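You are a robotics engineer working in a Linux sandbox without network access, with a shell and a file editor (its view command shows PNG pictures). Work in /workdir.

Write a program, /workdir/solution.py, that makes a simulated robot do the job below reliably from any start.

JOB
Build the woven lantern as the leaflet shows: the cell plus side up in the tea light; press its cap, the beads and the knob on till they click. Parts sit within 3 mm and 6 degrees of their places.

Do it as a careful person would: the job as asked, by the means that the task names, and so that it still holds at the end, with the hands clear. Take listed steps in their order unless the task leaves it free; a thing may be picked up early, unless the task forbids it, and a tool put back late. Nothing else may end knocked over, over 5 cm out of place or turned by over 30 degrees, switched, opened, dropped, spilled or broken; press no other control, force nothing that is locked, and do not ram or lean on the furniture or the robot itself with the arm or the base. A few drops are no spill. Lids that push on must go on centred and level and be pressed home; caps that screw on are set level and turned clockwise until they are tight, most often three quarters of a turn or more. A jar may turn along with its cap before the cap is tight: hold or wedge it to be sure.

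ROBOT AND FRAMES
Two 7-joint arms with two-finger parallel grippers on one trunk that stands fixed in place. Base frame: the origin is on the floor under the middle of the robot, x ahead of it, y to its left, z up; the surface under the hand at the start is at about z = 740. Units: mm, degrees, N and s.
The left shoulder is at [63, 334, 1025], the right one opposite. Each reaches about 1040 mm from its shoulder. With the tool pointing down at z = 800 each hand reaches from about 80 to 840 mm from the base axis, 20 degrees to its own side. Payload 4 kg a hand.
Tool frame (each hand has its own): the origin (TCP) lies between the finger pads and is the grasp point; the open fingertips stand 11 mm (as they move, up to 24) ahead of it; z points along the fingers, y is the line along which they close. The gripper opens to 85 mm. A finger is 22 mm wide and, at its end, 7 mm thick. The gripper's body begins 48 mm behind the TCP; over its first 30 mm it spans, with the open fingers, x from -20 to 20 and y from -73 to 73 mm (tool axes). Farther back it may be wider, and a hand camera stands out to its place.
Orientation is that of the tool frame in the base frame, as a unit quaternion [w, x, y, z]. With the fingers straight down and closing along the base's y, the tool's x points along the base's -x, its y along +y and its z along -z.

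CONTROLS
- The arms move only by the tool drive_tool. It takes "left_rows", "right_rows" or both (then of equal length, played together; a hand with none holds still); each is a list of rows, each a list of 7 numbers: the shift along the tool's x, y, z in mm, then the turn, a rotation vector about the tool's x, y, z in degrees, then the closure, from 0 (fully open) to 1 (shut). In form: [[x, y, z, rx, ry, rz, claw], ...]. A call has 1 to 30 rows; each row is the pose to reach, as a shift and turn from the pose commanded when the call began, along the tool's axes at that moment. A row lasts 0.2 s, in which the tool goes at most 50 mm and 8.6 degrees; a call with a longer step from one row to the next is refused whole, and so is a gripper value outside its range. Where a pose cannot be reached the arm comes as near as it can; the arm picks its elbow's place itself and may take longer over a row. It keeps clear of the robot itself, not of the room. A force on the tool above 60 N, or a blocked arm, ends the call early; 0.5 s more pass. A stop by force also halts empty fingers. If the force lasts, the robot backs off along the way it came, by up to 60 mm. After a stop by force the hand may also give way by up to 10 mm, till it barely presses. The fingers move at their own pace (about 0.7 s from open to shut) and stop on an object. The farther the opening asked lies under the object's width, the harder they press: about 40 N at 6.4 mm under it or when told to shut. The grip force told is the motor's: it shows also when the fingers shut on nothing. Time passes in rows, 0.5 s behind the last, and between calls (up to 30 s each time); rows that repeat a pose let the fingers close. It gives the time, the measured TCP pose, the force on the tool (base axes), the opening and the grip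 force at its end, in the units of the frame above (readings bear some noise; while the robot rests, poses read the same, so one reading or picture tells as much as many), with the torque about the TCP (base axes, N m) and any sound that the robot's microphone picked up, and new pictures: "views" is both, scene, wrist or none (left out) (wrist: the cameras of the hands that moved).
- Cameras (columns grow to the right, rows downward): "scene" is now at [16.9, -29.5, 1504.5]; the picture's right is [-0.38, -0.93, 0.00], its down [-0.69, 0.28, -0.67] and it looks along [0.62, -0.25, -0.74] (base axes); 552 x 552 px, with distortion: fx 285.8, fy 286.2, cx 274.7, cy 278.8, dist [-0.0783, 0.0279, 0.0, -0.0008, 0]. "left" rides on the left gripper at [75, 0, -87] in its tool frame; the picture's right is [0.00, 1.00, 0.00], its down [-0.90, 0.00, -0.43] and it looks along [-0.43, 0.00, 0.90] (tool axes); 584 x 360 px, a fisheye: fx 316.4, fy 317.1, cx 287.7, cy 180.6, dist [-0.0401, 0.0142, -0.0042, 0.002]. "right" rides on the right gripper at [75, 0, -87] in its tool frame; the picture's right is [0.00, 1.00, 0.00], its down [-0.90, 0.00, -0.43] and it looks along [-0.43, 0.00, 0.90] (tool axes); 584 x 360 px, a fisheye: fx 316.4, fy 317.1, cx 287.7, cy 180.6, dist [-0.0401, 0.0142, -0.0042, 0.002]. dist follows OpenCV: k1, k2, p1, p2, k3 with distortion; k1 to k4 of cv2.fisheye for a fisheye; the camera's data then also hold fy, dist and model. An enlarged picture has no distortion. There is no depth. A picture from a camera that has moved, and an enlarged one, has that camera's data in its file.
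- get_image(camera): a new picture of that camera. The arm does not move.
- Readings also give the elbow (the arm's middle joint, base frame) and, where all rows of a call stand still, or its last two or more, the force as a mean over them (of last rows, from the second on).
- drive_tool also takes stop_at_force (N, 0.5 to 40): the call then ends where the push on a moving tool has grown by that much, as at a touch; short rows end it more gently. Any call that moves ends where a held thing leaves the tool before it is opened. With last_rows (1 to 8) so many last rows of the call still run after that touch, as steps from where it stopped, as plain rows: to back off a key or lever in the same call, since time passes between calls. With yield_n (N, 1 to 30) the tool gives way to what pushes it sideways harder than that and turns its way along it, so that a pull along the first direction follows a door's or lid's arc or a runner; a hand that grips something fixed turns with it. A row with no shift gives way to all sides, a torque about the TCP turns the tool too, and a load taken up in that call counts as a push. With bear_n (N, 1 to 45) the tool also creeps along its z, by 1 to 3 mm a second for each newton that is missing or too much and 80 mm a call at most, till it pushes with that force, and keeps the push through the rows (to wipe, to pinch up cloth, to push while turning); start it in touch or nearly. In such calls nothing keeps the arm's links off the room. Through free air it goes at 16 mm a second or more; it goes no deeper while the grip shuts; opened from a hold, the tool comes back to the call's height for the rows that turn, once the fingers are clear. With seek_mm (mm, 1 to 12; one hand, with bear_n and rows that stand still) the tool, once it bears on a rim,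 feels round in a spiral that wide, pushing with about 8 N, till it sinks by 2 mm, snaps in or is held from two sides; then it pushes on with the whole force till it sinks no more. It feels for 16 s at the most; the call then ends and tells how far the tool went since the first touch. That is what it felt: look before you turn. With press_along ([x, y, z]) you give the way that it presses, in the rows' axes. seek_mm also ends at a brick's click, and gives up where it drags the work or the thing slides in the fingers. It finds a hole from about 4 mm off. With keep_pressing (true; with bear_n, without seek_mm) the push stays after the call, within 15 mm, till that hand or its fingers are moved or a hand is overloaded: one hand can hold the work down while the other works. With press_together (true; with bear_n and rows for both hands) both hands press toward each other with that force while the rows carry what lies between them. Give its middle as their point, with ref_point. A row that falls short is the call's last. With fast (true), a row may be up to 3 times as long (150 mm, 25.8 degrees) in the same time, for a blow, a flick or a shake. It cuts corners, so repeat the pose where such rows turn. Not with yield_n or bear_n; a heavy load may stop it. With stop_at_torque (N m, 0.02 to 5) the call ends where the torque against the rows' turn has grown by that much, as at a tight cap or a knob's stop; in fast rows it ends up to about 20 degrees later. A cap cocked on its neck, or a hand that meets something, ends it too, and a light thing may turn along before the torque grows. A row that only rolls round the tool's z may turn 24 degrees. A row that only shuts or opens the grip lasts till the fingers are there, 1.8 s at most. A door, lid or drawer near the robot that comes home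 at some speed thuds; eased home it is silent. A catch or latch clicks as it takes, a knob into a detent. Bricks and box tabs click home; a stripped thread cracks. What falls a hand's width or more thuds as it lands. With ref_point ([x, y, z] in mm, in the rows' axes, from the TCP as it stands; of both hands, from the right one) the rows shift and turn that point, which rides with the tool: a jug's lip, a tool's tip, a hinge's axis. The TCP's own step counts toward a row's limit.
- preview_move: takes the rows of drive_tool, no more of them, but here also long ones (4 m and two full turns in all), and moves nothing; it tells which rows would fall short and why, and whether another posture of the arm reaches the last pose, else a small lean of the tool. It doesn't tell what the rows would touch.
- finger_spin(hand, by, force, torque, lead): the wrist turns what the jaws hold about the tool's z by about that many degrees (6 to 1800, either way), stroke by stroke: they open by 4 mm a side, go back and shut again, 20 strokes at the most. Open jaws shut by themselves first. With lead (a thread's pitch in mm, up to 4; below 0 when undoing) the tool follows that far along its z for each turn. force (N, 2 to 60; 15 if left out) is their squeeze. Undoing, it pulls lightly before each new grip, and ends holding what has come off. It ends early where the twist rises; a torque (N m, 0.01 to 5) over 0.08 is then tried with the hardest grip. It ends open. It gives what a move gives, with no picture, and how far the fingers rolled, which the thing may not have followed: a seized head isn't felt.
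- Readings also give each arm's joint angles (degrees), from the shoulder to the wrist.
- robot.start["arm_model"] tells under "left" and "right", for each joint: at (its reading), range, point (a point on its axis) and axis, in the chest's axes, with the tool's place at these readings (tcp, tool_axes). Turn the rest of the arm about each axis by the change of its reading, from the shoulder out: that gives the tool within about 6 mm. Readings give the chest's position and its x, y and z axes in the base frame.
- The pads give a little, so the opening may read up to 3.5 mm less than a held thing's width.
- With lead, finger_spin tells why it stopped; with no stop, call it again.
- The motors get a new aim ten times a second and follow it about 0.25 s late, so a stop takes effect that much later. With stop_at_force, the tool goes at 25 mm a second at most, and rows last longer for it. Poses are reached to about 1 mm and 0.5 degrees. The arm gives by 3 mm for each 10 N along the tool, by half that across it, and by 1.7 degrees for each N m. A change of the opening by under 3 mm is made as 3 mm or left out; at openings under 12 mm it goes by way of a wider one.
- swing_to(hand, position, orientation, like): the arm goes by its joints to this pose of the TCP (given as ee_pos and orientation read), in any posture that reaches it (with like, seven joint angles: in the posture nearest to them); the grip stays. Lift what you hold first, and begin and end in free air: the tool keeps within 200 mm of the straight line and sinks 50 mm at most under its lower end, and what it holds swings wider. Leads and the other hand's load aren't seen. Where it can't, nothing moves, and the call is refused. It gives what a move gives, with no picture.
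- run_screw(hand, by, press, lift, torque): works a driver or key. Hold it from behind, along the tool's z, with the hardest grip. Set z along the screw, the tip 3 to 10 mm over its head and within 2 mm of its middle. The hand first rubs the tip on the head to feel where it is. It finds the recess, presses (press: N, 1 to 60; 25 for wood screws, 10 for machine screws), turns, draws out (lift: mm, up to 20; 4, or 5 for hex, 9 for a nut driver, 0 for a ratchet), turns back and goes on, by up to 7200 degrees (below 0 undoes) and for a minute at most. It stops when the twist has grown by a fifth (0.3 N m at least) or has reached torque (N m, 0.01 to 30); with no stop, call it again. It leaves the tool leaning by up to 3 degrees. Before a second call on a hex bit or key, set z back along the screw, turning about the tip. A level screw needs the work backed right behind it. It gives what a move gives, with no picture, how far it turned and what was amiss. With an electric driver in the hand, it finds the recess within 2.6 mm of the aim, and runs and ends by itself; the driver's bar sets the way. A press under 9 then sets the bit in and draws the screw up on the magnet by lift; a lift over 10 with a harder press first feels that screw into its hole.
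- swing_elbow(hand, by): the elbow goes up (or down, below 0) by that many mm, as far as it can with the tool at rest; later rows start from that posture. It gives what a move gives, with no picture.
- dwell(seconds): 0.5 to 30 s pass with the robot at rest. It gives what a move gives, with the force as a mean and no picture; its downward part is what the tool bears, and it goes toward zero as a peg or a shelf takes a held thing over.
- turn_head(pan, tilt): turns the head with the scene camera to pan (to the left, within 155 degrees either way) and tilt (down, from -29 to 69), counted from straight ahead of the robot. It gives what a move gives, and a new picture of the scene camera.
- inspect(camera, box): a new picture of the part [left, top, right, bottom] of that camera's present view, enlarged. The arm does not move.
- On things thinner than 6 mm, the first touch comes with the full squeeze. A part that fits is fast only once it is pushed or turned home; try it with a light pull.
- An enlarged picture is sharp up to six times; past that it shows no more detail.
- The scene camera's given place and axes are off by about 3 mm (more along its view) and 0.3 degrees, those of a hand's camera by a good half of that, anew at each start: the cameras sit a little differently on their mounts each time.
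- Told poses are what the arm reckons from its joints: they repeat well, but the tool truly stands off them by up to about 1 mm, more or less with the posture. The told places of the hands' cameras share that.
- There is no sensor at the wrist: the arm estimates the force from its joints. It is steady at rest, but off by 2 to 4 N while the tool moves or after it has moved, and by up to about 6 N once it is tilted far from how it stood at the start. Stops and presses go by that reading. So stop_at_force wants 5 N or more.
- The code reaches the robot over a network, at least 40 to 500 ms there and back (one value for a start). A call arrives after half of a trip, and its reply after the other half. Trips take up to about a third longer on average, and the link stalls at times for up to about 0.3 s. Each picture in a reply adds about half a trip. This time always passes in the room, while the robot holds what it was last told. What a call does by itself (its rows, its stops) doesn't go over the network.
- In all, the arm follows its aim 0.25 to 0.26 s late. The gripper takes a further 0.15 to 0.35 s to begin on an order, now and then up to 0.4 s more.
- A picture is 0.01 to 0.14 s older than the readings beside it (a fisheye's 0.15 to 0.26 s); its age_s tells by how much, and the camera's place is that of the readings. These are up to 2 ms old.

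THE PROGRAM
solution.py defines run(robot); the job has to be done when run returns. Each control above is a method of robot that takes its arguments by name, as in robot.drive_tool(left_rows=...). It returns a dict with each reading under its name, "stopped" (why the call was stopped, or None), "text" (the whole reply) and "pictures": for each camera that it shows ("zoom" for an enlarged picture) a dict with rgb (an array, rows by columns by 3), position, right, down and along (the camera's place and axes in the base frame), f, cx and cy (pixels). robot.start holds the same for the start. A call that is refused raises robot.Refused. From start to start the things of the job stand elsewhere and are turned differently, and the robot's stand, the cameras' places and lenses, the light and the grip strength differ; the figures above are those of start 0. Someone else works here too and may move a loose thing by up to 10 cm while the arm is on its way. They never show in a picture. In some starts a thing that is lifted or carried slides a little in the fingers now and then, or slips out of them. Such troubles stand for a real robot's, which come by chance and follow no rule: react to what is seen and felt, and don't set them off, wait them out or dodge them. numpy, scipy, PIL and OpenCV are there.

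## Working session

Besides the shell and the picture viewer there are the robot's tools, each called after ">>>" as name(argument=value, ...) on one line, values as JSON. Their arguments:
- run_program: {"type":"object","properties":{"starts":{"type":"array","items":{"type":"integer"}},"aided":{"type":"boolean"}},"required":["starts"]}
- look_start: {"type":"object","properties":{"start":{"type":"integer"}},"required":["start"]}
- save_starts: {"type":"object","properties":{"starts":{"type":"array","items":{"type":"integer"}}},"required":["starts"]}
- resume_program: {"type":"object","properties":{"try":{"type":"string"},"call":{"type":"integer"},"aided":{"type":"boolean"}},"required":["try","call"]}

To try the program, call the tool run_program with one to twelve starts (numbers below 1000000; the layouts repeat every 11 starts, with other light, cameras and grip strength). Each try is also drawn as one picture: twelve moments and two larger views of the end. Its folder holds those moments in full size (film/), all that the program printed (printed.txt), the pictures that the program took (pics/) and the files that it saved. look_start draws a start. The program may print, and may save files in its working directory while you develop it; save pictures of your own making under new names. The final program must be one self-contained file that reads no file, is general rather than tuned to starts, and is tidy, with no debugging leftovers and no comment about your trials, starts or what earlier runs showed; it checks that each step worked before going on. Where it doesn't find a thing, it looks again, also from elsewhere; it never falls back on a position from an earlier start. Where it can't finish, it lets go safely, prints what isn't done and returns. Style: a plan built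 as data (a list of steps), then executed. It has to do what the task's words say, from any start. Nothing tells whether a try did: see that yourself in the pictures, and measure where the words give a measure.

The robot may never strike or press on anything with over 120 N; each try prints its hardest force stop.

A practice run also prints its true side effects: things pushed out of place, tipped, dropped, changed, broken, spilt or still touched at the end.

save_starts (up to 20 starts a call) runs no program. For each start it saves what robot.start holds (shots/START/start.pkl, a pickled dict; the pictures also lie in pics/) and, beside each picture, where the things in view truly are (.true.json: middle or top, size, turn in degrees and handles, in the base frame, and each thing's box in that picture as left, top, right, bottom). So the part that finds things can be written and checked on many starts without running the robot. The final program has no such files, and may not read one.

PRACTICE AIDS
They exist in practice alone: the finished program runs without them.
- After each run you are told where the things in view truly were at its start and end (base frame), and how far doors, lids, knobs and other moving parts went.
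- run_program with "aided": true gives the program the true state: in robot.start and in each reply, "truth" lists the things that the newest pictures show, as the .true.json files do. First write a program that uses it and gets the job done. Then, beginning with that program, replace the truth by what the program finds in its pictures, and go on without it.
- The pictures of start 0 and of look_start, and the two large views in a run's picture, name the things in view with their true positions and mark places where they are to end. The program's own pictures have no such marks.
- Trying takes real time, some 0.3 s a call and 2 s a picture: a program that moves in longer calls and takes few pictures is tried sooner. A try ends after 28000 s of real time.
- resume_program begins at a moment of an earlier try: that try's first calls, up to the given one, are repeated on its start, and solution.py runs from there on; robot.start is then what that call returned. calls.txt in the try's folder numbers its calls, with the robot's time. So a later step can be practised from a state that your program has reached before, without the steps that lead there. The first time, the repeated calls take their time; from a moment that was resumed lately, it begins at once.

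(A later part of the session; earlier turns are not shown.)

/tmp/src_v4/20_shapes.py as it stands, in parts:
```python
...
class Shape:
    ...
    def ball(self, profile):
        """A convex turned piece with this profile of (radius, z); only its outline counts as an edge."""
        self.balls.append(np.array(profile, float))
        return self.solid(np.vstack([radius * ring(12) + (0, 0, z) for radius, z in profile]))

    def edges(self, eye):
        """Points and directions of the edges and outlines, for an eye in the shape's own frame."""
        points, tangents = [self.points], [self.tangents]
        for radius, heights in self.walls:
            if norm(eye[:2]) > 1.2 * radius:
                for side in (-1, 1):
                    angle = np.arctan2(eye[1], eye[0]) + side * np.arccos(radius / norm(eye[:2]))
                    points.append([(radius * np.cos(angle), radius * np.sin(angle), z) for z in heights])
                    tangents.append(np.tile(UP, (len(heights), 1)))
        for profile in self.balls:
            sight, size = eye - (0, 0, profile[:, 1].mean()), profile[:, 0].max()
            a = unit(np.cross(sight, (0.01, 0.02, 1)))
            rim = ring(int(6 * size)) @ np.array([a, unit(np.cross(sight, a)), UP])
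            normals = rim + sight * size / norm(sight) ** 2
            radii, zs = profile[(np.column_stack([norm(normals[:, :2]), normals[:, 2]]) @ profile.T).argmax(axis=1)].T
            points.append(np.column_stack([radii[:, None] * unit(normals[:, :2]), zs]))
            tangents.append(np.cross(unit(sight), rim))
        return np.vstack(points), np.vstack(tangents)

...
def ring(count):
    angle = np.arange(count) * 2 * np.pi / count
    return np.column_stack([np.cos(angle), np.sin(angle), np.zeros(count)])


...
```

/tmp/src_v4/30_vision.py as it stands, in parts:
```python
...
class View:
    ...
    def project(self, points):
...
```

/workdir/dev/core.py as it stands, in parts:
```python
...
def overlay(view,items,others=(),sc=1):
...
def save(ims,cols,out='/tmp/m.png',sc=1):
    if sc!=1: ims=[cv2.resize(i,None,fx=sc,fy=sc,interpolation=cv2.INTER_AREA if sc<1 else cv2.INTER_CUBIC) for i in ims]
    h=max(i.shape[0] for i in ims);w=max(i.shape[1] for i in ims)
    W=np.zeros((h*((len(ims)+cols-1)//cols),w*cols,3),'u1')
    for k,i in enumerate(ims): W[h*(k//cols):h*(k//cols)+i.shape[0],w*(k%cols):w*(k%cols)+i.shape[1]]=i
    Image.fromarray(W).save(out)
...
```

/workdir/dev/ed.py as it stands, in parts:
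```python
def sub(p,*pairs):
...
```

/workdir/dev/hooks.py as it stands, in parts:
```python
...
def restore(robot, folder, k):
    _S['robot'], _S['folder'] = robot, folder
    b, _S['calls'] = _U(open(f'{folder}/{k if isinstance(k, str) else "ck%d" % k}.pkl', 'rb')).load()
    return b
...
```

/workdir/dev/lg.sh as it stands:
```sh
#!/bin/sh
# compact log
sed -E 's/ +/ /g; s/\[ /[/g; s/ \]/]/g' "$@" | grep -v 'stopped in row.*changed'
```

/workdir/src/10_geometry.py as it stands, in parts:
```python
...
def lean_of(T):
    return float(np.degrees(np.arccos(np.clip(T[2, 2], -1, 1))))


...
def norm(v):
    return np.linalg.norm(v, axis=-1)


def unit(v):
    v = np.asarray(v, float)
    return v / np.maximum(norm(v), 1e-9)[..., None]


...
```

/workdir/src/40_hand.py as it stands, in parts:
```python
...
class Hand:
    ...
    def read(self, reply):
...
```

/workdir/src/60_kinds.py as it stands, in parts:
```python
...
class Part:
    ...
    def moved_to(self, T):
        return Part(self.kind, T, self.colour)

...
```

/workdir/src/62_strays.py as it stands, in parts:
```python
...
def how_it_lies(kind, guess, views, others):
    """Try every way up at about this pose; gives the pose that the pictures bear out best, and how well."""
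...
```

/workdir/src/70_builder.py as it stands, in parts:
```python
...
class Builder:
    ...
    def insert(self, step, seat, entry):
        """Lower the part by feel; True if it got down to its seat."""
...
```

```bash
cd /workdir; cat src/50_survey.py; cat dev/x_slip.py; cat dev/rec.sh; cat dev/t_ex.py; cat dev/hooks.py
```

```text
# ---------------------------------------------------------------- finding things on the table

def colour_maps(rgb, grey):
    """How much each pixel looks like each material, given the colour of the dark table top."""
    tones = cv2.GaussianBlur(rgb.astype(np.float32), (0, 0), 0.6) / grey.mean()
    cast = (grey / grey.mean()) ** (1 - 0.55 * ramp(tones.mean(axis=2, keepdims=True), 1.0, 2.5))
    tones = (tones / cast).astype(np.float32)
    hue, _, value = cv2.split(cv2.cvtColor(tones, cv2.COLOR_RGB2HSV))
    tint = np.ptp(tones, axis=2) / (value + 0.25)
    hue = wrap(hue - 120) + 120
    ground = np.maximum(cv2.morphologyEx(cv2.blur(value, (9, 9)), cv2.MORPH_OPEN, np.ones((45, 45))), 0.8)

    def band(low, high, soft):
        return ramp(hue, low - soft, low) * ramp(hue, high + soft, high)

    return {
        "table": ramp(tint, 0.24, 0.14) * ramp(value, 2.0, 1.7),
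        "white": ramp(tint, 0.2, 0.12) * ramp(value / ground, 1.4, 1.8),
        "pale": ramp(tint, 0.2, 0.12) * ramp(value, 1.3, 1.7) * ramp(ground, 1.6, 2.2),
        "plain": ramp(tint, 0.18, 0.1),
        "grey": 0.7 * ramp(tint, 0.2, 0.12),
        "wood": band(24, 50, 10) * ramp(tint, 0.1, 0.2),
        "gold": band(38, 56, 8) * ramp(tint, 0.3, 0.45),
        "straw": band(46, 72, 8) * ramp(tint, 0.04, 0.1),
        "red": band(-20, 6, 8) * ramp(tint, 0.25, 0.45),
        "blue": band(200, 235, 15) * ramp(tint, 0.2, 0.35),
        "dark": ramp(value, 1.9, 1.2),
    }


def disc(outer, inner=0.0):
    return lambda x, y: (np.hypot(x, y) <= outer) & (np.hypot(x, y) >= inner)


def block(half_x, half_y, at_x=0.0, at_y=0.0):
    """A rectangle, or its mirror images about both axes."""
    return lambda x, y: (np.abs(np.abs(x) - at_x) <= half_x) & (np.abs(np.abs(y) - at_y) <= half_y)


def border(half_x, half_y, width):
    return lambda x, y: block(half_x + width, half_y + width)(x, y) & ~block(half_x, half_y)(x, y)


# What a thing shows from above: its period of turn (0 if round) and layers of (height, material, outline).
LOOKS = {
    "base": (90, [(26, "wood", block(56, 56)), (26, "dark", block(4, 4, 46, 46)), (20, "free", border(68, 68, 5)),
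                  (24, "solid", border(50, 50, 7))]),
    "frame": (90, [(8, "wood", border(33, 33, 23)), (8, "free", block(28, 28)), (8, "free", border(60, 60, 4)),
                   (7, "solid", border(52, 52, 4))]),
    "post rack": (90, [(17, "solid", block(42, 42)), (17, "free", border(49, 49, 5)), (18, "wood", block(42, 42)),
                       (110, "solid", block(5, 5, 27, 27)), (110, "free", border(40, 40, 8))]),
    "card rack": (180, [(20, "solid", block(56, 128)), (20, "free", border(64, 133, 5)), (21, "wood", block(56, 128)),
                         (20, "solid", border(55, 124, 5))]),
    "tea light": (0, [(13, "white", disc(16, 6)), (8, "free", disc(27, 22)), (20, "plain", disc(4)),
                      (8, "solid", disc(17, 7))]),
    "cap": (0, [(11, "white", disc(17, 9)), (8, "free", disc(27, 22)), (20, "wood", disc(3))]),
    "cell": (0, [(19, "plain", disc(10)), (4, "wood", disc(17, 14)), (4, "free", disc(26, 21)), (4, "solid", disc(17))]),
    "shade": (0, [(69, "straw", disc(28, 25)), (68, "solid", disc(28, 25)), (68, "free", disc(37, 32))]),
    "bead": (0, [(8, "gold", disc(7.5)), (8, "free", disc(16, 12)), (8, "solid", disc(7.5))]),
    "knob": (0, [(10, "red", disc(9.5)), (10, "free", disc(19, 15)), (10, "solid", disc(9.5))]),
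}


class Survey:
    """Maps of the table, made from wide pictures of the right hand's camera."""

    CELL = 2.0

    def __init__(self, views, unhidden, shoulder):
        self.views, self.unhidden = views, unhidden
        self.xs = shoulder[0] + np.arange(160, 840, self.CELL)
        self.ys = shoulder[1] + np.arange(-580, 400, self.CELL)
        self.colours = []
        for view in views:
            tones = view.rgb[unhidden > 0.5].astype(np.float32)
            low, high = np.percentile(tones.sum(axis=1), [15, 50])
            grey = np.median(tones[(tones.sum(axis=1) >= low) & (tones.sum(axis=1) <= high)], axis=0)
            self.colours.append(colour_maps(view.rgb, grey))
        self._layers = {}

    def seen(self, points, material):
        """How much these points look like a material; "free" if any view shows the table through them."""
        if material == "solid":
            return 1 - self.seen(points, "free")
        total, weight = np.zeros(points.shape[:-1], np.float32), 1e-12
        for view, colours in zip(self.views, self.colours):
            pixels = view.project(points)
            shown = sample(self.unhidden, pixels)
            if material == "free":
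                total = np.maximum(total, shown * sample(colours["table"], pixels))
            else:
                steep = shown * unit(view.eye - points)[..., 2] ** 16
                total, weight = total + steep * sample(colours[material], pixels), weight + steep
        return total if material == "free" else (total / weight).astype(np.float32)

    def layer(self, height, material):
        if (height, material) not in self._layers:
            points = np.stack(np.meshgrid(self.xs, self.ys, [TABLE + height], indexing="ij"), axis=-1)[:, :, 0]
            self._layers[height, material] = self.seen(points, material)
        return self._layers[height, material]

    def find(self, name, least=0.55):
        """The places on the table that look like this thing, as (score, pose), the best first."""
        period, layers = LOOKS[name]
        x, y = np.meshgrid(*[np.arange(-160, 161, self.CELL)] * 2, indexing="ij")
        best = best_yaw = np.zeros((len(self.xs), len(self.ys)))
        for yaw in np.arange(0, period or 1, 3.0):
            c, s = np.cos(np.radians(yaw)), np.sin(np.radians(yaw))
            shares = []
            for height, material, outline in layers:
                kernel = outline(c * x + s * y, c * y - s * x).astype(np.float32)
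                shares.append(cv2.filter2D(self.layer(height, material), -1, kernel / kernel.sum(),
                                           borderType=cv2.BORDER_CONSTANT))
            score = np.exp(np.log(np.clip(shares, 1e-3, 1)).mean(axis=0))
            best, best_yaw = np.maximum(best, score), np.where(score > best, yaw, best_yaw)
        best = cv2.GaussianBlur(best, (0, 0), 0.6)
        found = []
        while best.max() > least and len(found) < 8:
            i, j = np.unravel_index(best.argmax(), best.shape)
            found.append((float(best[i, j]), pose((self.xs[i], self.ys[j], TABLE), (0, 0, best_yaw[i, j]))))
            cv2.circle(best, (int(j), int(i)), 25 if period else 8, 0, -1)
        return found

    def card_in(self, slot):
        """The kind and colour of the card that stands in this slot of the rack, or None."""
        rims = {"panel": [(x, 0, 103) for x in range(-36, 37, 6)],
                "arch": [(47 * np.sin(a), 0, 11 + 47 * np.cos(a)) for a in np.linspace(-1, 1, 13)]}
        scores = {}
        for kind, rim in rims.items():
            points = apply(slot, np.array(rim) + np.arange(-3, 3.1, 1.0)[:, None, None] * (0, 1, 0))
            pixels = [view.project(points) for view in self.views]
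            near = sorted((k for k in range(len(pixels)) if sample(self.unhidden, pixels[k]).min() > 0.5),
                          key=lambda k: norm(self.views[k].eye - slot[:3, 3]))[:4]
            for colour in ("red", "blue"):
                scores[kind, colour] = min((sample(self.colours[k][colour], pixels[k]).max(axis=0).mean()
                                            for k in near), default=0)
        best = max(scores, key=lambda key: scores[key] + 0.2 * (key[0] == "panel"))
        note('   slot', slot[:2, 3].round(), best, np.round(list(scores.values()), 2))  #DEV
        return best if scores[best] > 0.3 else None

    @cached_property
    def heights(self):
        """How high things stand on each cell of the map, at the most."""
        levels = np.array([5, 12, 20, 30, 45, 60, 75, 90, 105, 120, 135, 150, 170, 190, 210])
        solid = np.array([self.layer(level, "solid") > 0.5 for level in levels[:-1]])
        grounded = solid & (solid.cumsum(axis=0) >= 0.7 * np.arange(1, len(levels))[:, None, None])
        return (grounded * levels[1:, None, None]).max(axis=0).astype(np.float32)

    def cells(self, points):
        """The columns and rows of the map that lie under these points."""
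        return (np.asarray(points)[..., 1::-1] - (self.ys[0], self.xs[0])) / self.CELL


def unhidden_pixels(hand):
    """1 where the hand's camera sees past its own open fingers."""
    lens = hand.lens
    lens.camera = hand.camera_on_tool
    mask = np.ones(lens.rgb.shape[:2], np.float32)
    for s in (-1, 1):
        for ys, zs, half in (((41, 58), (-30, 12), 12), ((0, 78), (-70, -44), 21), ((36, 78), (-50, -25), 21)):
            corners = [(x, s * y, z) for x in (-half, half) for y in np.linspace(*ys, 5) for z in zs]
            cv2.fillConvexPoly(mask, cv2.convexHull(lens.project(corners).astype(np.int32)), 0)
    return cv2.erode(mask, np.ones((17, 17)), borderValue=0)


import json as _js
_NAMES = {'tea light': 'tea light body', 'cell': 'coin cell', 'cap': 'flame cap', 'shade': 'shade', 'post': 'post', 'panel': 'woven panel', 'frame': 'frame', 'bead': 'bead', 'arch': 'card arch', 'knob': 'knob'}
DROPS = {'cell': .3, 'post': .15, 'frame': .6, 'bead': .45, 'knob': .9}
def _things(r):
    t = r.get('truth') or []; return t['things'] if isinstance(t, dict) else t
_seen = {}
def _picture(self):
    r = self.robot.get_image(camera=self.side)
    for x in _things(r): _seen[x['name'], tuple(x['centre'])] = x
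    return View(r['pictures'][self.side], self.mount)
Hand.picture = _picture
_put0, _drive0, _search0 = Builder.put, Hand.drive, Builder.search_for
_done = set()
def _put(self, step, seat):
    if 'rnd' not in _S: _S['rnd'] = np.random.default_rng(int(abs(self.hand.pose[:3, 3]).sum() * 10))
    if step.name not in _done and _S['rnd'].random() < DROPS.get(step.name, DROPS.get(step.kind.name, 0)): _S['drop'] = self.held.kind.width
    _done.add(step.name)
    return _put0(self, step, seat)
def _drive(self, poses, **o):
    if self.side == 'right' and 'drop' in _S:
        w = _S.pop('drop'); poses = poses[:24]; k = _S['rnd'].integers(0, max(len(poses) - 6, 1)); poses = poses[:k + 5]; poses += poses[-1:] * 3
        rows = [[*map(float, p6(inv(self.aim) @ T)), 1 - (self.opening if i < k else min(85, w + 6)) / 85] for i, T in enumerate(poses)]
        note('DROP row', k); self.read(self.robot.drive_tool(right_rows=rows)); self.aim = self.pose; self.stopped = 'the held thing left the tool'
        return
    _drive0(self, poses, **o)
def _search(self, lost, **k):
    _seen.clear(); t = _tm.process_time()
    found = _search0(self, lost, **k)
    c = [x for x in _seen.values() if (lost.colour + ' ' + _NAMES[lost.kind.name]).strip() in x['name'] and 'rack' not in x['name'] and not (lost.kind in (POST, PANEL) and x['tilt'] < 3)]
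    note('TRUE', [(x['centre'], x['tilt']) for x in c], 'FOUND', [(p.middle.round(), round(lean_of(p.pose))) for p in found], 'cpu %.0f' % (_tm.process_time() - t))
    _js.dump(c, open('true%d.json' % _S['calls'], 'w'))
    return found
Builder.put, Hand.drive, Builder.search_for = _put, _drive, _search
#!/bin/sh
for f in "$@"; do echo "== $f"; dev/lg.sh runs/$f/log.txt | grep -E "${PAT:-DROP|examined|TRUE|hold.*(tilt -?[3-9][0-9]|cost [0-9]{3}|cost [3-9][0-9])|no hold|rest |TROUBLE|unwound|short by}" | sed -E 's/array//g; s/right hand out of reach, approached as far as the arm can//' | cut -c1-${W:-150} | head -${N:-40}; done
exec(open('/workdir/dev/core.py').read())
note=lambda *a:None
for f in sys.argv[1:]:
    F,n=os.path.split(f); guess,views,others,table=restore(None,F,n[:-4]); t=time.time()
    T,q=how_it_lies(guess.kind,guess.pose,views,others); p=guess.moved_to(T); sh=p.kind.shape
    vis=sum(len(visible_edges(sh,T,v,others)[0]) for v in views)/max(1,sum(len(visible_edges(sh,T,v)[0]) for v in views))
    pts=np.vstack([p.corners,apply(T,sh.points)])
    print(F[-2:],n[:-4],p.kind.name,p.middle.round(1),'lean %.0f q %.2f vis %.2f gap %.1f %.1f  %.0fs'%(lean_of(T),q,vis,clearance(pts,others).min(),pts[:,2].min()-table,time.time()-t),flush=True)


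import pickle as _pk, os as _os, time as _tm
from PIL import Image as _Im
np.set_printoptions(precision=2, suppress=True, linewidth=200)
_S = dict(n=0, t=0, calls=0)
RESUME = None
ONLY = None
def p6(T): return np.r_[T[:3, 3], turn_of(T)].round(2)
def note(*a):
    with open('log.txt', 'a') as f: print('%4d %4.0f' % (_S['calls'], _S['t']), *a, file=f)
def devread(hand, reply):
    _S['t'] = reply['time']; _S['j'] = reply[hand.side + '_joint angles']
    for l in reply['text'].split('\n'):
        if not l.startswith(('time', 'left_', 'right_', 'chest', 'head pan', 'right joints allow', 'left joints allow')):
            note('    >', l[:60] if 'changed by as much' in l else l[:300])
def show(tag, views, items, others=()):
    ims = []
    for view in views:
        im = view.rgb.copy()
        for shape, T in items:
            p, t = visible_edges(shape, T, view, others)
            if not len(p): continue
            ok = agreement(view, apply(T, p), t @ T[:3, :3].T)
            for (u, v), k in zip(view.project(apply(T, p)), ok):
                cv2.circle(im, (int(u * 16), int(v * 16)), 14, (0, 255, 0) if k else (255, 0, 255), -1, cv2.LINE_AA, 4)
        c = np.zeros((584, 584, 3), 'u1'); c[:im.shape[0], :im.shape[1]] = im[:584, :584]
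        ims.append(c)
    _S['n'] += 1
    name = 'o%03d_%s' % (_S['n'], tag.replace(' ', '_'))
    _Im.fromarray(np.hstack(ims)).save(name + '.jpg', quality=90)
def _mk(cls, d):
    o = cls.__new__(cls); o.__dict__.update(d); return o
class _P(_pk.Pickler):
    def persistent_id(self, o):
        if isinstance(o, (Kind, Shape, type)):
            for k, v in globals().items():
                if v is o and (not isinstance(o, type) or o.__module__ == Kind.__module__): return ('g', k)
        if type(o).__name__ == '_Counted': return ('robot',)
        if isinstance(o, View): return ('view', {k: v for k, v in o.__dict__.items() if k != '_slopes'})
        if isinstance(o, Survey):
            if not hasattr(o, '_name'):
                o._name = 'sv%d.pkl' % _S['calls']
            if not _os.path.exists(o._name):
                with open(o._name, 'wb') as f: _P(f).dump((o.views, o.unhidden, (o.xs[0] - 160, o.ys[0] + 580)))
            return ('survey', o._name)
class _U(_pk.Unpickler):
    def persistent_load(self, p):
        if p[0] == 'g': return globals()[p[1]]
        if p[0] == 'robot': return _S.get('robot')
        if p[0] == 'view': return _mk(View, dict({'fingers': []}, **p[1], _slopes={}))
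        return Survey(*_U(open(_S['folder'] + '/' + p[1], 'rb')).load())
def checkpoint(b, step):
    name = step if isinstance(step, str) else 'ck%d' % PLAN.index(step)
    with open(name + '.pkl', 'wb') as f: _P(f).dump((b, _S['calls']))
def restore(robot, folder, k):
    _S['robot'], _S['folder'] = robot, folder
    b, _S['calls'] = _U(open(f'{folder}/{k if isinstance(k, str) else "ck%d" % k}.pkl', 'rb')).load()
    return b
class _Counted:
    def __init__(self, robot): self._r = robot
    def __getattr__(self, name):
        v = getattr(self._r, name)
        if name in ('start', 'Refused'): return v
        def call(**k):
            _S['calls'] += 1
            r = v(**k)
            if name == 'drive_tool':
                side = 'right' if 'right_rows' in k else 'left'
                with open('moves.txt', 'a') as f: print(_S['calls'], side[0], len(k[side + '_rows']), np.round(k[side + '_rows'][-1], 2).tolist(), {a: b for a, b in k.items() if 'rows' not in a}, r[side + '_ee_pos'], r[side + '_contact_force'], r[side + '_width'], r[side + '_joint angles'], file=f)
            return r
        return call
def resume(robot):
    robot = _Counted(robot)
    if RESUME:
        builder, steps = restore(robot, *RESUME), PLAN[RESUME[1]:]
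    else:
        builder, steps = Builder(robot), PLAN
    return builder, ([s for s in steps if PLAN.index(s) in ONLY] if ONLY else steps)
_run0 = globals().get('run')
def run(robot):
    import traceback
    try: _run0(robot)
    except Exception as e: note('CRASH', traceback.format_exc()); print('CRASH', repr(e))
```

```bash
cd /workdir; for s in 9 10 11 12; do dev/rec.sh 031_start$s | grep -n "bead has slipped" | head -2; done; N=400 dev/rec.sh 031_start9 | sed -n '/bead has slipped/,$p' | head -50;  N=400 dev/rec.sh 031_start10 | sed -n '/bead has slipped/,$p' | head -20
```

```text
14: 429 755 TROUBLE the bead has slipped out of the fingers
7: 414 776 TROUBLE the bead has slipped out of the fingers
25: 631 1232 TROUBLE the bead has slipped out of the fingers
8: 425 785 TROUBLE the bead has slipped out of the fingers
 429 755 TROUBLE the bead has slipped out of the fingers
 460 806 examined [511. -450.6 746.8] lean 30 q 0.01
 469 831 examined [633.1 -460. 884.] lean 122 q 0.68
 469 831 TRUE [([633.0, -461.0, 885.0], 123)] FOUND [(([633., -460., 884.]), 122)] cpu 35
 476 865 rest [788.73 -454.08 748.7 33.44 39.65 -74.92] yaw 100 tilt 69 cost 67.8 lean 48
 511 930 examined [792.1 -468. 748.4] lean 122 q 0.79
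 521 960 examined [631.9 -456.5 874.8] lean 117 q 0.46
 521 960 TRUE [([792.0, -470.0, 749.0], 123)] FOUND [(([792., -468., 749.]), 122)] cpu 38
 528 1000 rest [787. -259.57 747.97 -20.16 64.87 113.02] yaw 260 tilt 66 cost 81.8 lean 56
 565 1069 examined [791.2 -241.6 748.4] lean 122 q 0.75
 574 1099 examined [792.7 -468.2 749.5] lean 60 q 0.02
 574 1099 TRUE [([791.0, -243.0, 749.0], 123)] FOUND [(([791., -242., 749.]), 122)] cpu 40
 581 1140 rest [788.65 -453.63 748.93 -6.67 76.62 -152.92] yaw 100 tilt 69 cost 70.5 lean 53
 616 1205 examined [791.3 -469.1 748.6] lean 122 q 0.79
 625 1234 examined [784.4 -228.1 750.4] lean 60 q 0.16
 625 1234 TRUE [([791.0, -471.0, 749.0], 123)] FOUND [(([791., -469., 749.]), 122)] cpu 38
 633 1272 rest [787.01 -259.56 748.13 -20.19 64.75 113.05] yaw 260 tilt 66 cost 82.5 lean 56
 670 1341 examined [791.4 -241.2 748.] lean 122 q 0.77
 679 1370 examined [792.1 -468.3 749.5] lean 60 q 0.02
 679 1370 TRUE [([791.0, -242.0, 749.0], 123)] FOUND [(([791., -241., 749.]), 122)] cpu 38
 686 1410 rest [788.72 -454.09 748.27 -6.18 69.36 -156.12] yaw 100 tilt 69 cost 65.9 lean 48
 722 1478 examined [791.8 -469.7 748.8] lean 122 q 0.83
 731 1507 examined [786. -228.2 749.2] lean 60 q 0.19
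 731 1507 TRUE [([792.0, -472.0, 749.0], 123)] FOUND [(([792., -470., 749.]), 122)] cpu 39
 738 1544 rest [786.96 -259.94 748.21 -22.12 70.74 110.86] yaw 260 tilt 66 cost 87.5 lean 61
 773 1610 examined [791.7 -242.5 748.2] lean 122 q 0.76
 782 1639 examined [791.5 -469.5 748.9] lean 60 q 0.03
 782 1639 TRUE [([792.0, -243.0, 749.0], 123)] FOUND [(([792., -242., 749.]), 122)] cpu 39
 789 1680 rest [788.63 -453.66 748.86 19.19 61.16 -114.2] yaw 100 tilt 69 cost 71.3 lean 53
 824 1746 examined [792.3 -469.5 748.1] lean 122 q 0.64
 833 1775 examined [784.6 -228.2 750.] lean 30 q 0.16
 833 1775 TRUE [([792.0, -471.0, 749.0], 123)] FOUND [(([792., -470., 749.]), 122)] cpu 39
 840 1812 rest [787.01 -259.57 747.75 7.31 80.4 150.97] yaw 260 tilt 66 cost 82.8 lean 56
 414 776 TROUBLE the bead has slipped out of the fingers
 445 835 examined [625.5 -527.4 747.9] lean 0 q 0.97
 454 863 examined [296.9 -358.4 749.4] lean 2 q 0.64
 464 896 examined [540.5 -510.2 747.9] lean 0 q 0.00
 464 896 TRUE [([671.0, -463.0, 885.0], 0)] FOUND [(([625., -527., 748.]), 0), (([297., -358., 748.]), 0)] cpu 50
 543 1025 TROUBLE the bead doesn't go into its seat
 543 1025 rest [373.55 -272.3 740.61 -0.09 -1.21 0.35] yaw 180 tilt -9 cost 4.9 lean 1
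 578 1095 examined [625.5 -527.6 747.8] lean 0 q 0.99
 588 1125 examined [383.8 -272.6 749.6] lean 122 q 0.70
 597 1155 examined [295.4 -358.4 747.9] lean 0 q 0.00
 597 1155 TRUE [([671.0, -463.0, 885.0], 0)] FOUND [(([625., -528., 748.]), 0), (([384., -273., 750.]), 122)] cpu 49
 597 1155 hold [377.2 -272.63 754.14 0. 121.92 -0.] yaw 180 tilt -50 roll 0 cost 137.4 w 19 [-5. -0. 4.]
 604 1193 rest [788.68 -460.92 751.49 1.94 2.28 -80.1] yaw 100 tilt 69 cost 28.5 lean 3
 640 1269 examined [625.3 -527.5 747.9] lean 3 q 1.00
 649 1296 examined [788.8 -459.8 748.3] lean 3 q 0.95
 659 1331 examined [383.8 -272.6 750.] lean 0 q 0.00
 659 1331 TRUE [([671.0, -463.0, 885.0], 0)] FOUND [(([625., -527., 748.]), 0), (([789., -460., 748.]), 0)] cpu 50
 786 1546 TROUBLE the bead doesn't go into its seat
 786 1546 rest [373.56 -562.59 740.78 -0. -0.11 -0.11] yaw 180 tilt -0 cost 2.7 lean 0
 822 1618 examined [416.1 -578.8 749.6] lean 122 q 0.81
```

```bash
cd /workdir; dev/lg.sh runs/031_start10/log.txt | awk '$1>=385 && $1<=545' | cut -c1-190 | head -70
```

```text
 387 726 gripped 17.7 34.6 [0.5 1.2 0.7] [0.46 -0.19 0.24]
 392 732 lantern [-0.12 -0.12 0.03] 0.9 [1.05 -0.85 -0.54 0.01 -0. 0.01] 0.91
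 392 732 held change [-0.02 -0.11 -0.05 0. 0. -0.] 0.64 w 17.7
 395 739 down [0.8 0.29 1.65 0.11 -0.23 -0.18] [0.3 1.8 1.2]
 400 748 touched 0.49
 401 750 > heard: snap
 401 750 pressed 12 -0.61
 404 753 seated [-0.5 -0.06 -0.03 0. 0. -0.] 0.99
 404 753 STEP bead on the near right post
 404 753 hold [541.1 -511.2 740.09 0. 0. 0.] yaw 105 tilt -15 roll 0 cost 8.7 w 19 [0. -1. 13.]
 407 761 look [540.52 -510.46 740.04 0. 0. 0.] 0.93
 411 768 gripped 17.7 34.8 [-0.6 1.8 0.1] [-0.41 -0.06 0.24]
 412 770 DROP row 10
 413 774 > heard: thud
 413 774 left the tool at [572. -470.55 915.74 -1.35 -0.71 62.65] 24.8 0.1
 414 776 TROUBLE the bead has slipped out of the fingers
 435 806 guesses 3 [(0.95, 626.0, -527.0, 748.0), (0.74, 298.0, -359.0, 748.0), (0.55, 541.0, -510.0, 748.0), (0.35, 621.0, -491.0, 849.0), (0.33, 663.0, -473.0, 860.0), (0.33, 675.0, -459.0
 443 834 > right hand out of reach, approached as far as the arm can: row 1
 443 834 elbow [-20.9 41.2 -12.1 68.7 8.5 70.7 113.7]
 445 835 examined [625.5 -527.4 747.9] lean 0 q 0.97
 445 835 credible 114 171 15.0 0.0
 454 863 examined [296.9 -358.4 749.4] lean 2 q 0.64
 454 863 credible 171 171 15.0 1.3
 462 895 > right hand out of reach, approached as far as the arm can: row 1
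 462 895 elbow [-27. 30.9 -18. 88.5 10.3 62.2 111.6]
 464 896 examined [540.5 -510.2 747.9] lean 0 q 0.00
 464 896 TRUE [([671.0, -463.0, 885.0], 0)] FOUND [(array([625., -527., 748.]), 0), (array([297., -358., 748.]), 0)] cpu 50
 464 896 hold [296.94 -358.4 740.09 0. 0. -0.] yaw 180 tilt -10 roll 0 cost 5.8 w 19 [1. -0. 13.]
 467 920 look [295.44 -358.41 740.15 0. 0. -0.] 0.88
 470 926 gripped 18.9 34.4 [0.4 0.4 -1.6] [-0.11 0.39 0.28]
 476 935 lantern [-0.34 0.16 -0.07] 0.92 [0.03 -0.67 -0.55 0.01 -0.02 -0.01] 0.9
 476 935 held change [2.26 -0.16 -1.4 -0. 0. -0.] 0.85 w 18.9
 478 940 down [0.47 0.22 11.84 -0.13 0. 0.01] [0.1 1.9 0.6]
 481 941 lantern [-0.15 0.05 -0.06] 0.89 [0.33 -0.39 -0.21 -0. -0.02 -0.02] 0.92
 481 941 held change [-0.49 0.03 -0.24 -0. -0. 0.] 0.78 w 18.9
 483 946 down [0.13 0.29 12.06 -0.13 0. 0.07] [0.1 1.5 0.6]
 486 947 lantern [0.11 -0.02 -0.02] 0.94 [0.18 -0.36 -0.21 -0.01 -0.01 -0.01] 0.91
 486 947 held change [0.07 -0.05 0.46 -0. -0. -0.] 0.73 w 18.9
 489 953 down [0.63 0.9 11.6 0.22 -0.23 0.17] [0.5 2.4 -0.1]
 492 955 lantern [0.26 0.03 0.03] 0.95 [0.04 -0.33 -0.12 -0.02 -0.01 0.] 0.92
 492 955 held change [0.37 -0.03 -0.26 0. 0. 0.] 0.73 w 18.9
 494 960 down [-0.13 -1.2 11.69 -0.25 0. 0.07] [0.3 2.2 -0.4]
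 497 961 lantern [-0.04 -0.04 0.02] 0.88 [0.13 -0.13 -0.11 -0.01 -0.02 -0.01] 0.93
 497 961 held change [2.31 -0.1 -2.85 -0. 0. -0.] 0.76 w 18.9
 503 972 unsettled [[0.42, 0.2, 2.08]]
 504 974 down [2.01 0.65 13.59 -0.25 -0.34 0.05] [0.2 2.6 0.4]
 507 975 lantern [-0.69 0.17 0.16] 0.91 [0.33 0.02 0.02 -0.01 -0.03 -0.01] 0.92
 507 975 held change [-3.27 -0.11 2.1 -0. -0. 0.] 0.73 w 17.7
 510 982 down [-1.12 0.35 9.9 -0.02 0.11 -0.14] [1.4 2.3 0.3]
 513 983 lantern [0.14 -0.27 -0.02] 0.92 [0.08 0.04 -0.13 -0.01 -0.01 -0.] 0.95
 513 983 held change [1.18 -0.06 -1.04 0. -0. 0.] 0.66 w 17.7
 516 990 down [0.25 2.33 10.92 0.44 -0.23 -0.16] [0.6 3.3 -0.8]
 519 991 lantern [0.12 0.21 -0.01] 0.94 [-0.06 -0.38 -0.05 0. -0. -0.] 0.95
 519 991 held change [-1.02 -0.06 1.08 -0. -0. 0.] 0.71 w 17.7
 521 996 down [0.85 -1.85 9.83 -0.08 -0.23 0.48] [1.5 2.4 -1.4]
 524 998 lantern [-0.11 0. 0.02] 0.92 [0.13 0.02 -0.02 -0.01 -0.01 -0.] 0.92
 524 998 held change [-0.12 0.04 -0. -0. 0. -0.] 0.68 w 17.7
 526 1002 down [1.48 0.66 9.85 -0.02 -0.11 -0.12] [1.3 2.1 -0.3]
 529 1004 lantern [0.19 0.11 -0.03] 0.93 [-0.12 -0.18 -0.06 -0.01 -0. 0.] 0.95
 529 1004 held change [0.24 -0.12 0.16 -0. -0. -0.] 0.73 w 17.7
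 532 1010 down [-0.83 -1.39 9.76 0.13 0.23 0.35] [-0.2 2.7 -0.3]
 535 1012 lantern [0.08 -0.29 0.08] 0.94 [0. 0.08 -0.06 -0.01 -0.01 -0.] 0.95
 535 1012 held change [1.07 0.05 -1.38 -0. 0. -0.] 0.64 w 17.7
 537 1017 down [-0.98 0.89 10.82 -0.14 -0.23 -0.16] [-0.5 2.2 -0.5]
 540 1018 lantern [-0.05 0.26 0.] 0.94 [0.11 -0.15 0. 0.01 0. -0.] 0.95
 540 1018 held change [-1.14 -0.12 1.71 0. 0. 0.] 0.73 w 17.7
 542 1023 down [1.5 -0.92 9.25 0.09 0.34 -0.18] [0.6 2.7 -0.7]
 543 1025 TROUBLE the bead doesn't go into its seat
 543 1025 rest [373.55 -272.3 740.61 -0.09 -1.21 0.35] yaw 180 tilt -9 cost 4.9 lean 1
```

```bash
cd /workdir; ls runs/031_start10/*examine* | head -20; ls runs/031_start9/*examine* | head; cat dev/core.py; cat dev/mont.py
```

```text
runs/031_start10/o055_examine.jpg
runs/031_start10/o065_examine.jpg
runs/031_start10/o066_examine.jpg
runs/031_start10/o067_examine.jpg
runs/031_start10/o093_examine.jpg
runs/031_start10/o094_examine.jpg
runs/031_start10/o095_examine.jpg
runs/031_start10/o096_examine.jpg
runs/031_start10/o097_examine.jpg
runs/031_start10/o098_examine.jpg
runs/031_start10/o132_examine.jpg
runs/031_start10/o133_examine.jpg
runs/031_start10/o134_examine.jpg
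runs/031_start10/o135_examine.jpg
runs/031_start10/o136_examine.jpg
runs/031_start10/o137_examine.jpg
runs/031_start10/o138_examine.jpg
runs/031_start9/o022_examine.jpg
runs/031_start9/o023_examine.jpg
runs/031_start9/o060_examine.jpg
runs/031_start9/o061_examine.jpg
runs/031_start9/o062_examine.jpg
runs/031_start9/o063_examine.jpg
runs/031_start9/o064_examine.jpg
runs/031_start9/o065_examine.jpg
runs/031_start9/o066_examine.jpg
runs/031_start9/o067_examine.jpg
import glob,json,sys,time
from PIL import Image
for _f in sorted(glob.glob('/workdir/src/[0-9]*.py')): exec(compile(open(_f).read(),_f,'exec'))
note=lambda *a:print(*a)
show=devread=lambda *a,**k:None
np.set_printoptions(precision=2,suppress=True,linewidth=170)
def loadpic(path):
    path=path.replace('.png','')
    d=json.load(open(path+'.json'))
    d['rgb']=np.array(Image.open(path+'.png').convert('RGB'))
    return d
def rundir(run): return glob.glob(f'/workdir/runs/{run:03d}_*')[0]
def V(run,n,mount=np.eye(4)):
    return View(loadpic(glob.glob(rundir(run)+f'/pics/{n:03d}_*.png')[0]),mount)
def overlay(view,items,others=(),sc=1):
    im=cv2.resize(view.rgb,None,fx=sc,fy=sc,interpolation=cv2.INTER_CUBIC)
    for shape,T in items:
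        p,t=visible_edges(shape,T,view,others)
        if not len(p): continue
        ok=agreement(view,apply(T,p),t@T[:3,:3].T)
        for (u,v),k in zip(view.project(apply(T,p)),ok):
            cv2.circle(im,(int(((u+.5)*sc-.5)*16),int(((v+.5)*sc-.5)*16)),16,(0,255,0) if k else (255,0,255),-1,cv2.LINE_AA,4)
    return im
def save(ims,cols,out='/tmp/m.png',sc=1):
    if sc!=1: ims=[cv2.resize(i,None,fx=sc,fy=sc,interpolation=cv2.INTER_AREA if sc<1 else cv2.INTER_CUBIC) for i in ims]
    h=max(i.shape[0] for i in ims);w=max(i.shape[1] for i in ims)
    W=np.zeros((h*((len(ims)+cols-1)//cols),w*cols,3),'u1')
    for k,i in enumerate(ims): W[h*(k//cols):h*(k//cols)+i.shape[0],w*(k%cols):w*(k%cols)+i.shape[1]]=i
    Image.fromarray(W).save(out)
def rect(view,o,ex,ey,hx,hy,s,grid=10,gamma=1):
    o,ex,ey=map(lambda a:np.array(a,float),(o,ex,ey))
    a,b=np.meshgrid(np.arange(-hx*s,hx*s+1)/s,-np.arange(-hy*s,hy*s+1)/s)
    im=sample(view.rgb,view.project(o+a[...,None]*ex+b[...,None]*ey),cv2.INTER_CUBIC)
    im=(255*(im/255.)**gamma).astype('u1')
    ov=im.copy()
    if grid:
        for g in np.arange(-(hx//grid)*grid,hx+.1,grid): cv2.line(ov,(int((g+hx)*s),0),(int((g+hx)*s),9999),(0,255,255),1)
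        for g in np.arange(-(hy//grid)*grid,hy+.1,grid): cv2.line(ov,(0,int((hy-g)*s)),(9999,int((hy-g)*s)),(0,255,255),1)
        im=cv2.addWeighted(im,.7,ov,.3,0)
        for g in np.arange(-(hx//grid)*grid,hx+.1,grid): cv2.putText(im,'%g'%g,(int((g+hx)*s),12),0,.4,(0,255,0))
        for g in np.arange(-(hy//grid)*grid,hy+.1,grid): cv2.putText(im,'%g'%g,(0,int((hy-g)*s)),0,.4,(0,255,0))
    return im
def p6(T): return np.r_[T[:3,3],turn_of(T)].round(2)
M0=pose((-.70,.42,1.45),(-.11,-.045,0))
def fitdims(make,dims,T,views,dof=(0,1),others=(),reaches=(8,5,3,3)):
    x=np.r_[np.zeros(len(dof)),dims].astype(float);n=len(dof)
    def TT(x):
        c=np.zeros(6);c[list(dof)]=x[:n];return moved(T,c)
    for reach in reaches:
        s=make(*x[n:]);U=TT(x);data=[]
        for v in views:
            eye=apply(inv(U),v.eye);p,t=s.edges(eye);w=apply(U,p)
            k=v.contains(v.project(w))&~s.hides(p,eye,-.15)
            for o,W in others: k&=~o.hides(apply(inv(W),w),apply(inv(W),v.eye),.3)
            data.append((v,eye,k,v.match(w[k],t[k]@U[:3,:3].T,reach)))
        def res(y):
            s=make(*y[n:]);return np.concatenate([misfit(v,apply(TT(y),s.edges(eye)[0][k]),m) for v,eye,k,m in data]+[(y-x)*.05])
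        x=least_squares(res,x,diff_step=None,jac=lambda y:np.array([(res(y+.01*e)-res(y))/.01 for e in np.eye(len(y))]).T,max_nfev=10).x
    print(p6(TT(x)),x[n:]);return make(*x[n:]),TT(x)

import pickle,os
exec(open('/workdir/dev/hooks.py').read())
note=lambda *a:print(*a)
def ck(folder,k=None):
    if k is None: k=max(int(f.split('ck')[-1][:-4]) for f in glob.glob(folder+'/ck*.pkl'))
    return restore(None,folder,k)
def pics(folder,what='zoom'):
    b=ck(folder); out=[]
    for f in sorted(glob.glob(folder+f'/pics/*_{what}.png'),key=lambda f:int(os.path.basename(f).split('_')[0])):
        p=loadpic(f); left=p['position'][1]>0 and p['along'][2]>-.6
        v=View(p,(b.watcher if left else b.hand).mount); v.left=left; v.name=os.path.basename(f); out.append(v)
    return out
def mosaic(sv,z=0):
    P=np.stack(np.meshgrid(sv.xs,sv.ys,[TABLE+z],indexing='ij'),-1)[:,:,0]; t=0;w=1e-12
    for v in sv.views:
        px=v.project(P); s=(sample(sv.unhidden,px)*unit(v.eye-P)[...,2]**40)[...,None]; t=t+s*sample(v.rgb,px); w=w+s
    return (t/w).astype('u1')[::-1,::-1]
def grey(a,m=1): return np.dstack([(255*np.clip(a/m,0,1)).astype('u1')[::-1,::-1]]*3)
import sys
from PIL import Image, ImageDraw
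# usage: mont.py out cols scale rot files...
out,cols,sc,rot=sys.argv[1],int(sys.argv[2]),float(sys.argv[3]),int(sys.argv[4])
fs=sys.argv[5:]
ims=[Image.open(f).convert('RGB').rotate(rot,expand=True) for f in fs]
ims=[i.resize((int(i.width*sc),int(i.height*sc)),Image.LANCZOS) for i in ims]
w=max(i.width for i in ims);h=max(i.height for i in ims)
W=Image.new('RGB',(w*cols,h*((len(ims)+cols-1)//cols)))
for k,i in enumerate(ims):
    ImageDraw.Draw(i).text((3,3),fs[k].split('/')[-1],fill=(0,255,0))
    W.paste(i,(w*(k%cols),h*(k//cols)))
W.save(out)
```

```bash
cd /workdir; python3 dev/mont.py /tmp/m.png 1 0.7 0 runs/031_start10/o066_examine.jpg runs/031_start10/o094_examine.jpg runs/031_start9/o060_examine.jpg
```

```text
(no output)
```

View /tmp/m.png

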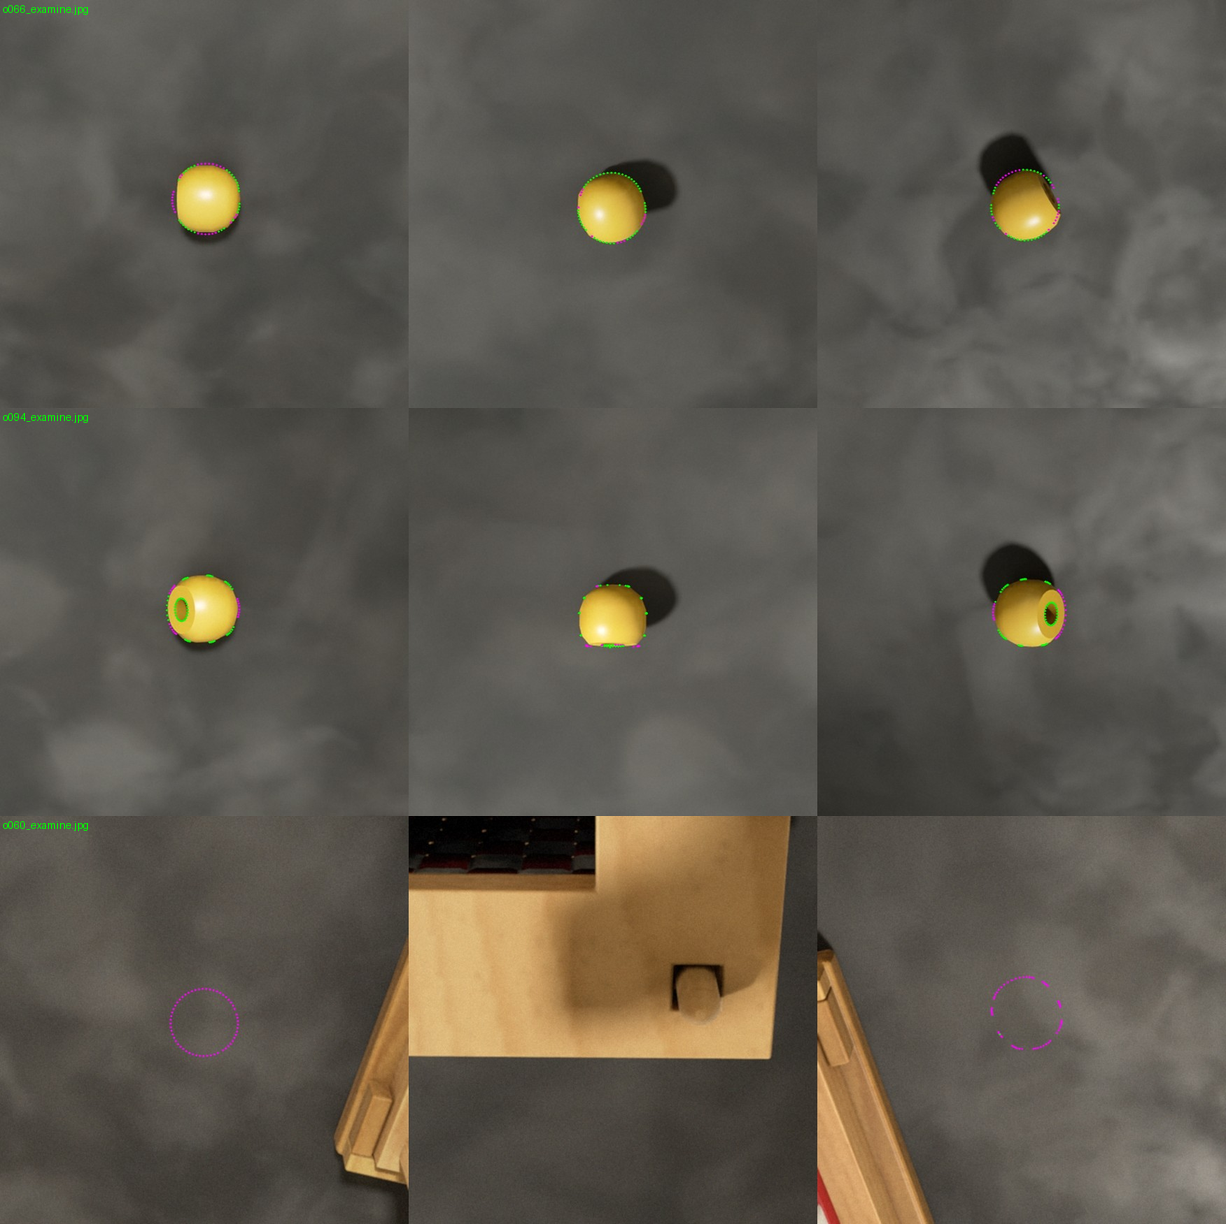

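```bash
cd /workdir; cat > /tmp/e1.py <<'EOF'
import sys; sys.path.insert(0,'dev')
from ed import sub
sub('src/20_shapes.py',
 ('        self.balls.append(np.array(profile, float))\n'), '        self.balls.append(np.vstack([radius * ring(36) + (0, 0, z) for radius, z in profile]))\n',
 ('        for profile in self.balls:\n','            tangents.append(np.cross(unit(sight), rim))\n'),
'''        for cloud in self.balls:
            sight = unit(cloud.mean(axis=0) - eye)
            across = unit(np.cross(sight, (0.01, 0.02, 1)))
            rays = (cloud - eye) @ np.column_stack([across, np.cross(sight, across), sight])
            rim = cloud[cv2.convexHull((1000 * rays[:, :2] / rays[:, 2:]).astype(np.float32), returnPoints=False)[:, 0]]
            lengths = np.cumsum(norm(np.cross(rim - np.roll(rim, 1, axis=0), sight)))
            rim = np.column_stack([np.interp(np.arange(60) / 60, lengths / lengths[-1], v, period=1) for v in rim.T])
            points.append(rim)
            tangents.append(unit(np.roll(rim, 1, axis=0) - np.roll(rim, -1, axis=0)))
''')
EOF
cat dev/ed.py; python3 /tmp/e1.py; sed -n 58,80p src/20_shapes.py
cat > /tmp/t.py <<'EOF'
exec(open('/workdir/dev/core.py').read())
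ims=[]
for F,n in (('runs/031_start10','ex588'),('runs/031_start10','ex454'),('runs/031_start9','ex511')):
    guess,views,others,table=restore(None,F,n)
    t=time.time();T,q=how_it_lies(guess.kind,guess.pose,views,others); print(guess.moved_to(T).middle,lean_of(T),q,time.time()-t)
    for v in views:
        c=v.project(guess.moved_to(T).middle).astype(int)*3
        ims.append(overlay(v,[(guess.kind.shape,T)],sc=3)[c[1]-200:c[1]+200,c[0]-200:c[0]+200])
save(ims,3)
EOF
python3 /tmp/t.py
```

```text
def sub(p,*pairs):
    s=open(p).read()
    for a,b in zip(pairs[::2],pairs[1::2]):
        if isinstance(a,tuple):
            i=s.index(a[0]); j=s.index(a[1],i) if a[1] else len(s); s=s[:i]+b+s[j:]
        else:
            assert a in s,a; s=s.replace(a,b)
    open(p,'w').write(s)
        """Points and directions of the edges and outlines, for an eye in the shape's own frame."""
        points, tangents = [self.points], [self.tangents]
        for radius, heights in self.walls:
            if norm(eye[:2]) > 1.2 * radius:
                for side in (-1, 1):
                    angle = np.arctan2(eye[1], eye[0]) + side * np.arccos(radius / norm(eye[:2]))
                    points.append([(radius * np.cos(angle), radius * np.sin(angle), z) for z in heights])
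                    tangents.append(np.tile(UP, (len(heights), 1)))
        for cloud in self.balls:
            sight = unit(cloud.mean(axis=0) - eye)
            across = unit(np.cross(sight, (0.01, 0.02, 1)))
            rays = (cloud - eye) @ np.column_stack([across, np.cross(sight, across), sight])
            rim = cloud[cv2.convexHull((1000 * rays[:, :2] / rays[:, 2:]).astype(np.float32), returnPoints=False)[:, 0]]
            lengths = np.cumsum(norm(np.cross(rim - np.roll(rim, 1, axis=0), sight)))
            rim = np.column_stack([np.interp(np.arange(60) / 60, lengths / lengths[-1], v, period=1) for v in rim.T])
            points.append(rim)
            tangents.append(unit(np.roll(rim, 1, axis=0) - np.roll(rim, -1, axis=0)))
            tangents.append(np.cross(unit(sight), rim))
        return np.vstack(points), np.vstack(tangents)

    def hides(self, points, eye, margin):
        """Which points (in the shape's frame) its solids, grown by the margin, hide from the eye."""
        hidden = np.zeros(len(points), bool)Traceback (most recent call last):
  File "/tmp/t.py", line 5, in <module>
    t=time.time();T,q=how_it_lies(guess.kind,guess.pose,views,others); print(guess.moved_to(T).middle,lean_of(T),q,time.time()-t)
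                      ~~~~~~~~~~~^^^^^^^^^^^^^^^^^^^^^^^^^^^^^^^^^^^^
  File "/workdir/src/62_strays.py", line 115, in how_it_lies
    tries = sorted((refined(T, 1) for T in starts), key=lambda t: -t[0])
  File "/workdir/src/62_strays.py", line 115, in <genexpr>
    tries = sorted((refined(T, 1) for T in starts), key=lambda t: -t[0])
                    ~~~~~~~^^^^^^
  File "/workdir/src/62_strays.py", line 112, in refined
    T, quality = fit(shape, T, np.multiply(spread, share), views, others, T @ pose(shape.middle))
                 ~~~^^^^^^^^^^^^^^^^^^^^^^^^^^^^^^^^^^^^^^^^^^^^^^^^^^^^^^^^^^^^^^^^^^^^^^^^^^^^^
  File "/workdir/src/30_vision.py", line 154, in fit
    change = search_pose(shape, posed, spread, views, others)
  File "/workdir/src/30_vision.py", line 102, in search_pose
    points, tangents = visible_edges(shape, guess, view, others)
                       ~~~~~~~~~~~~~^^^^^^^^^^^^^^^^^^^^^^^^^^^^
  File "/workdir/src/30_vision.py", line 89, in visible_edges
    shown &= norm(np.cross(tangents, unit(eye - points))) > 0.12
                  ~~~~~~~~^^^^^^^^^^^^^^^^^^^^^^^^^^^^^^
    shape = broadcast(a[..., 0], b[..., 0]).shape
            ~~~~~~~~~^^^^^^^^^^^^^^^^^^^^^^
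ValueError: shape mismatch: objects cannot be broadcast to a single shape.  Mismatch is between arg 0 with shape (144,) and arg 1 with shape (84,).
```

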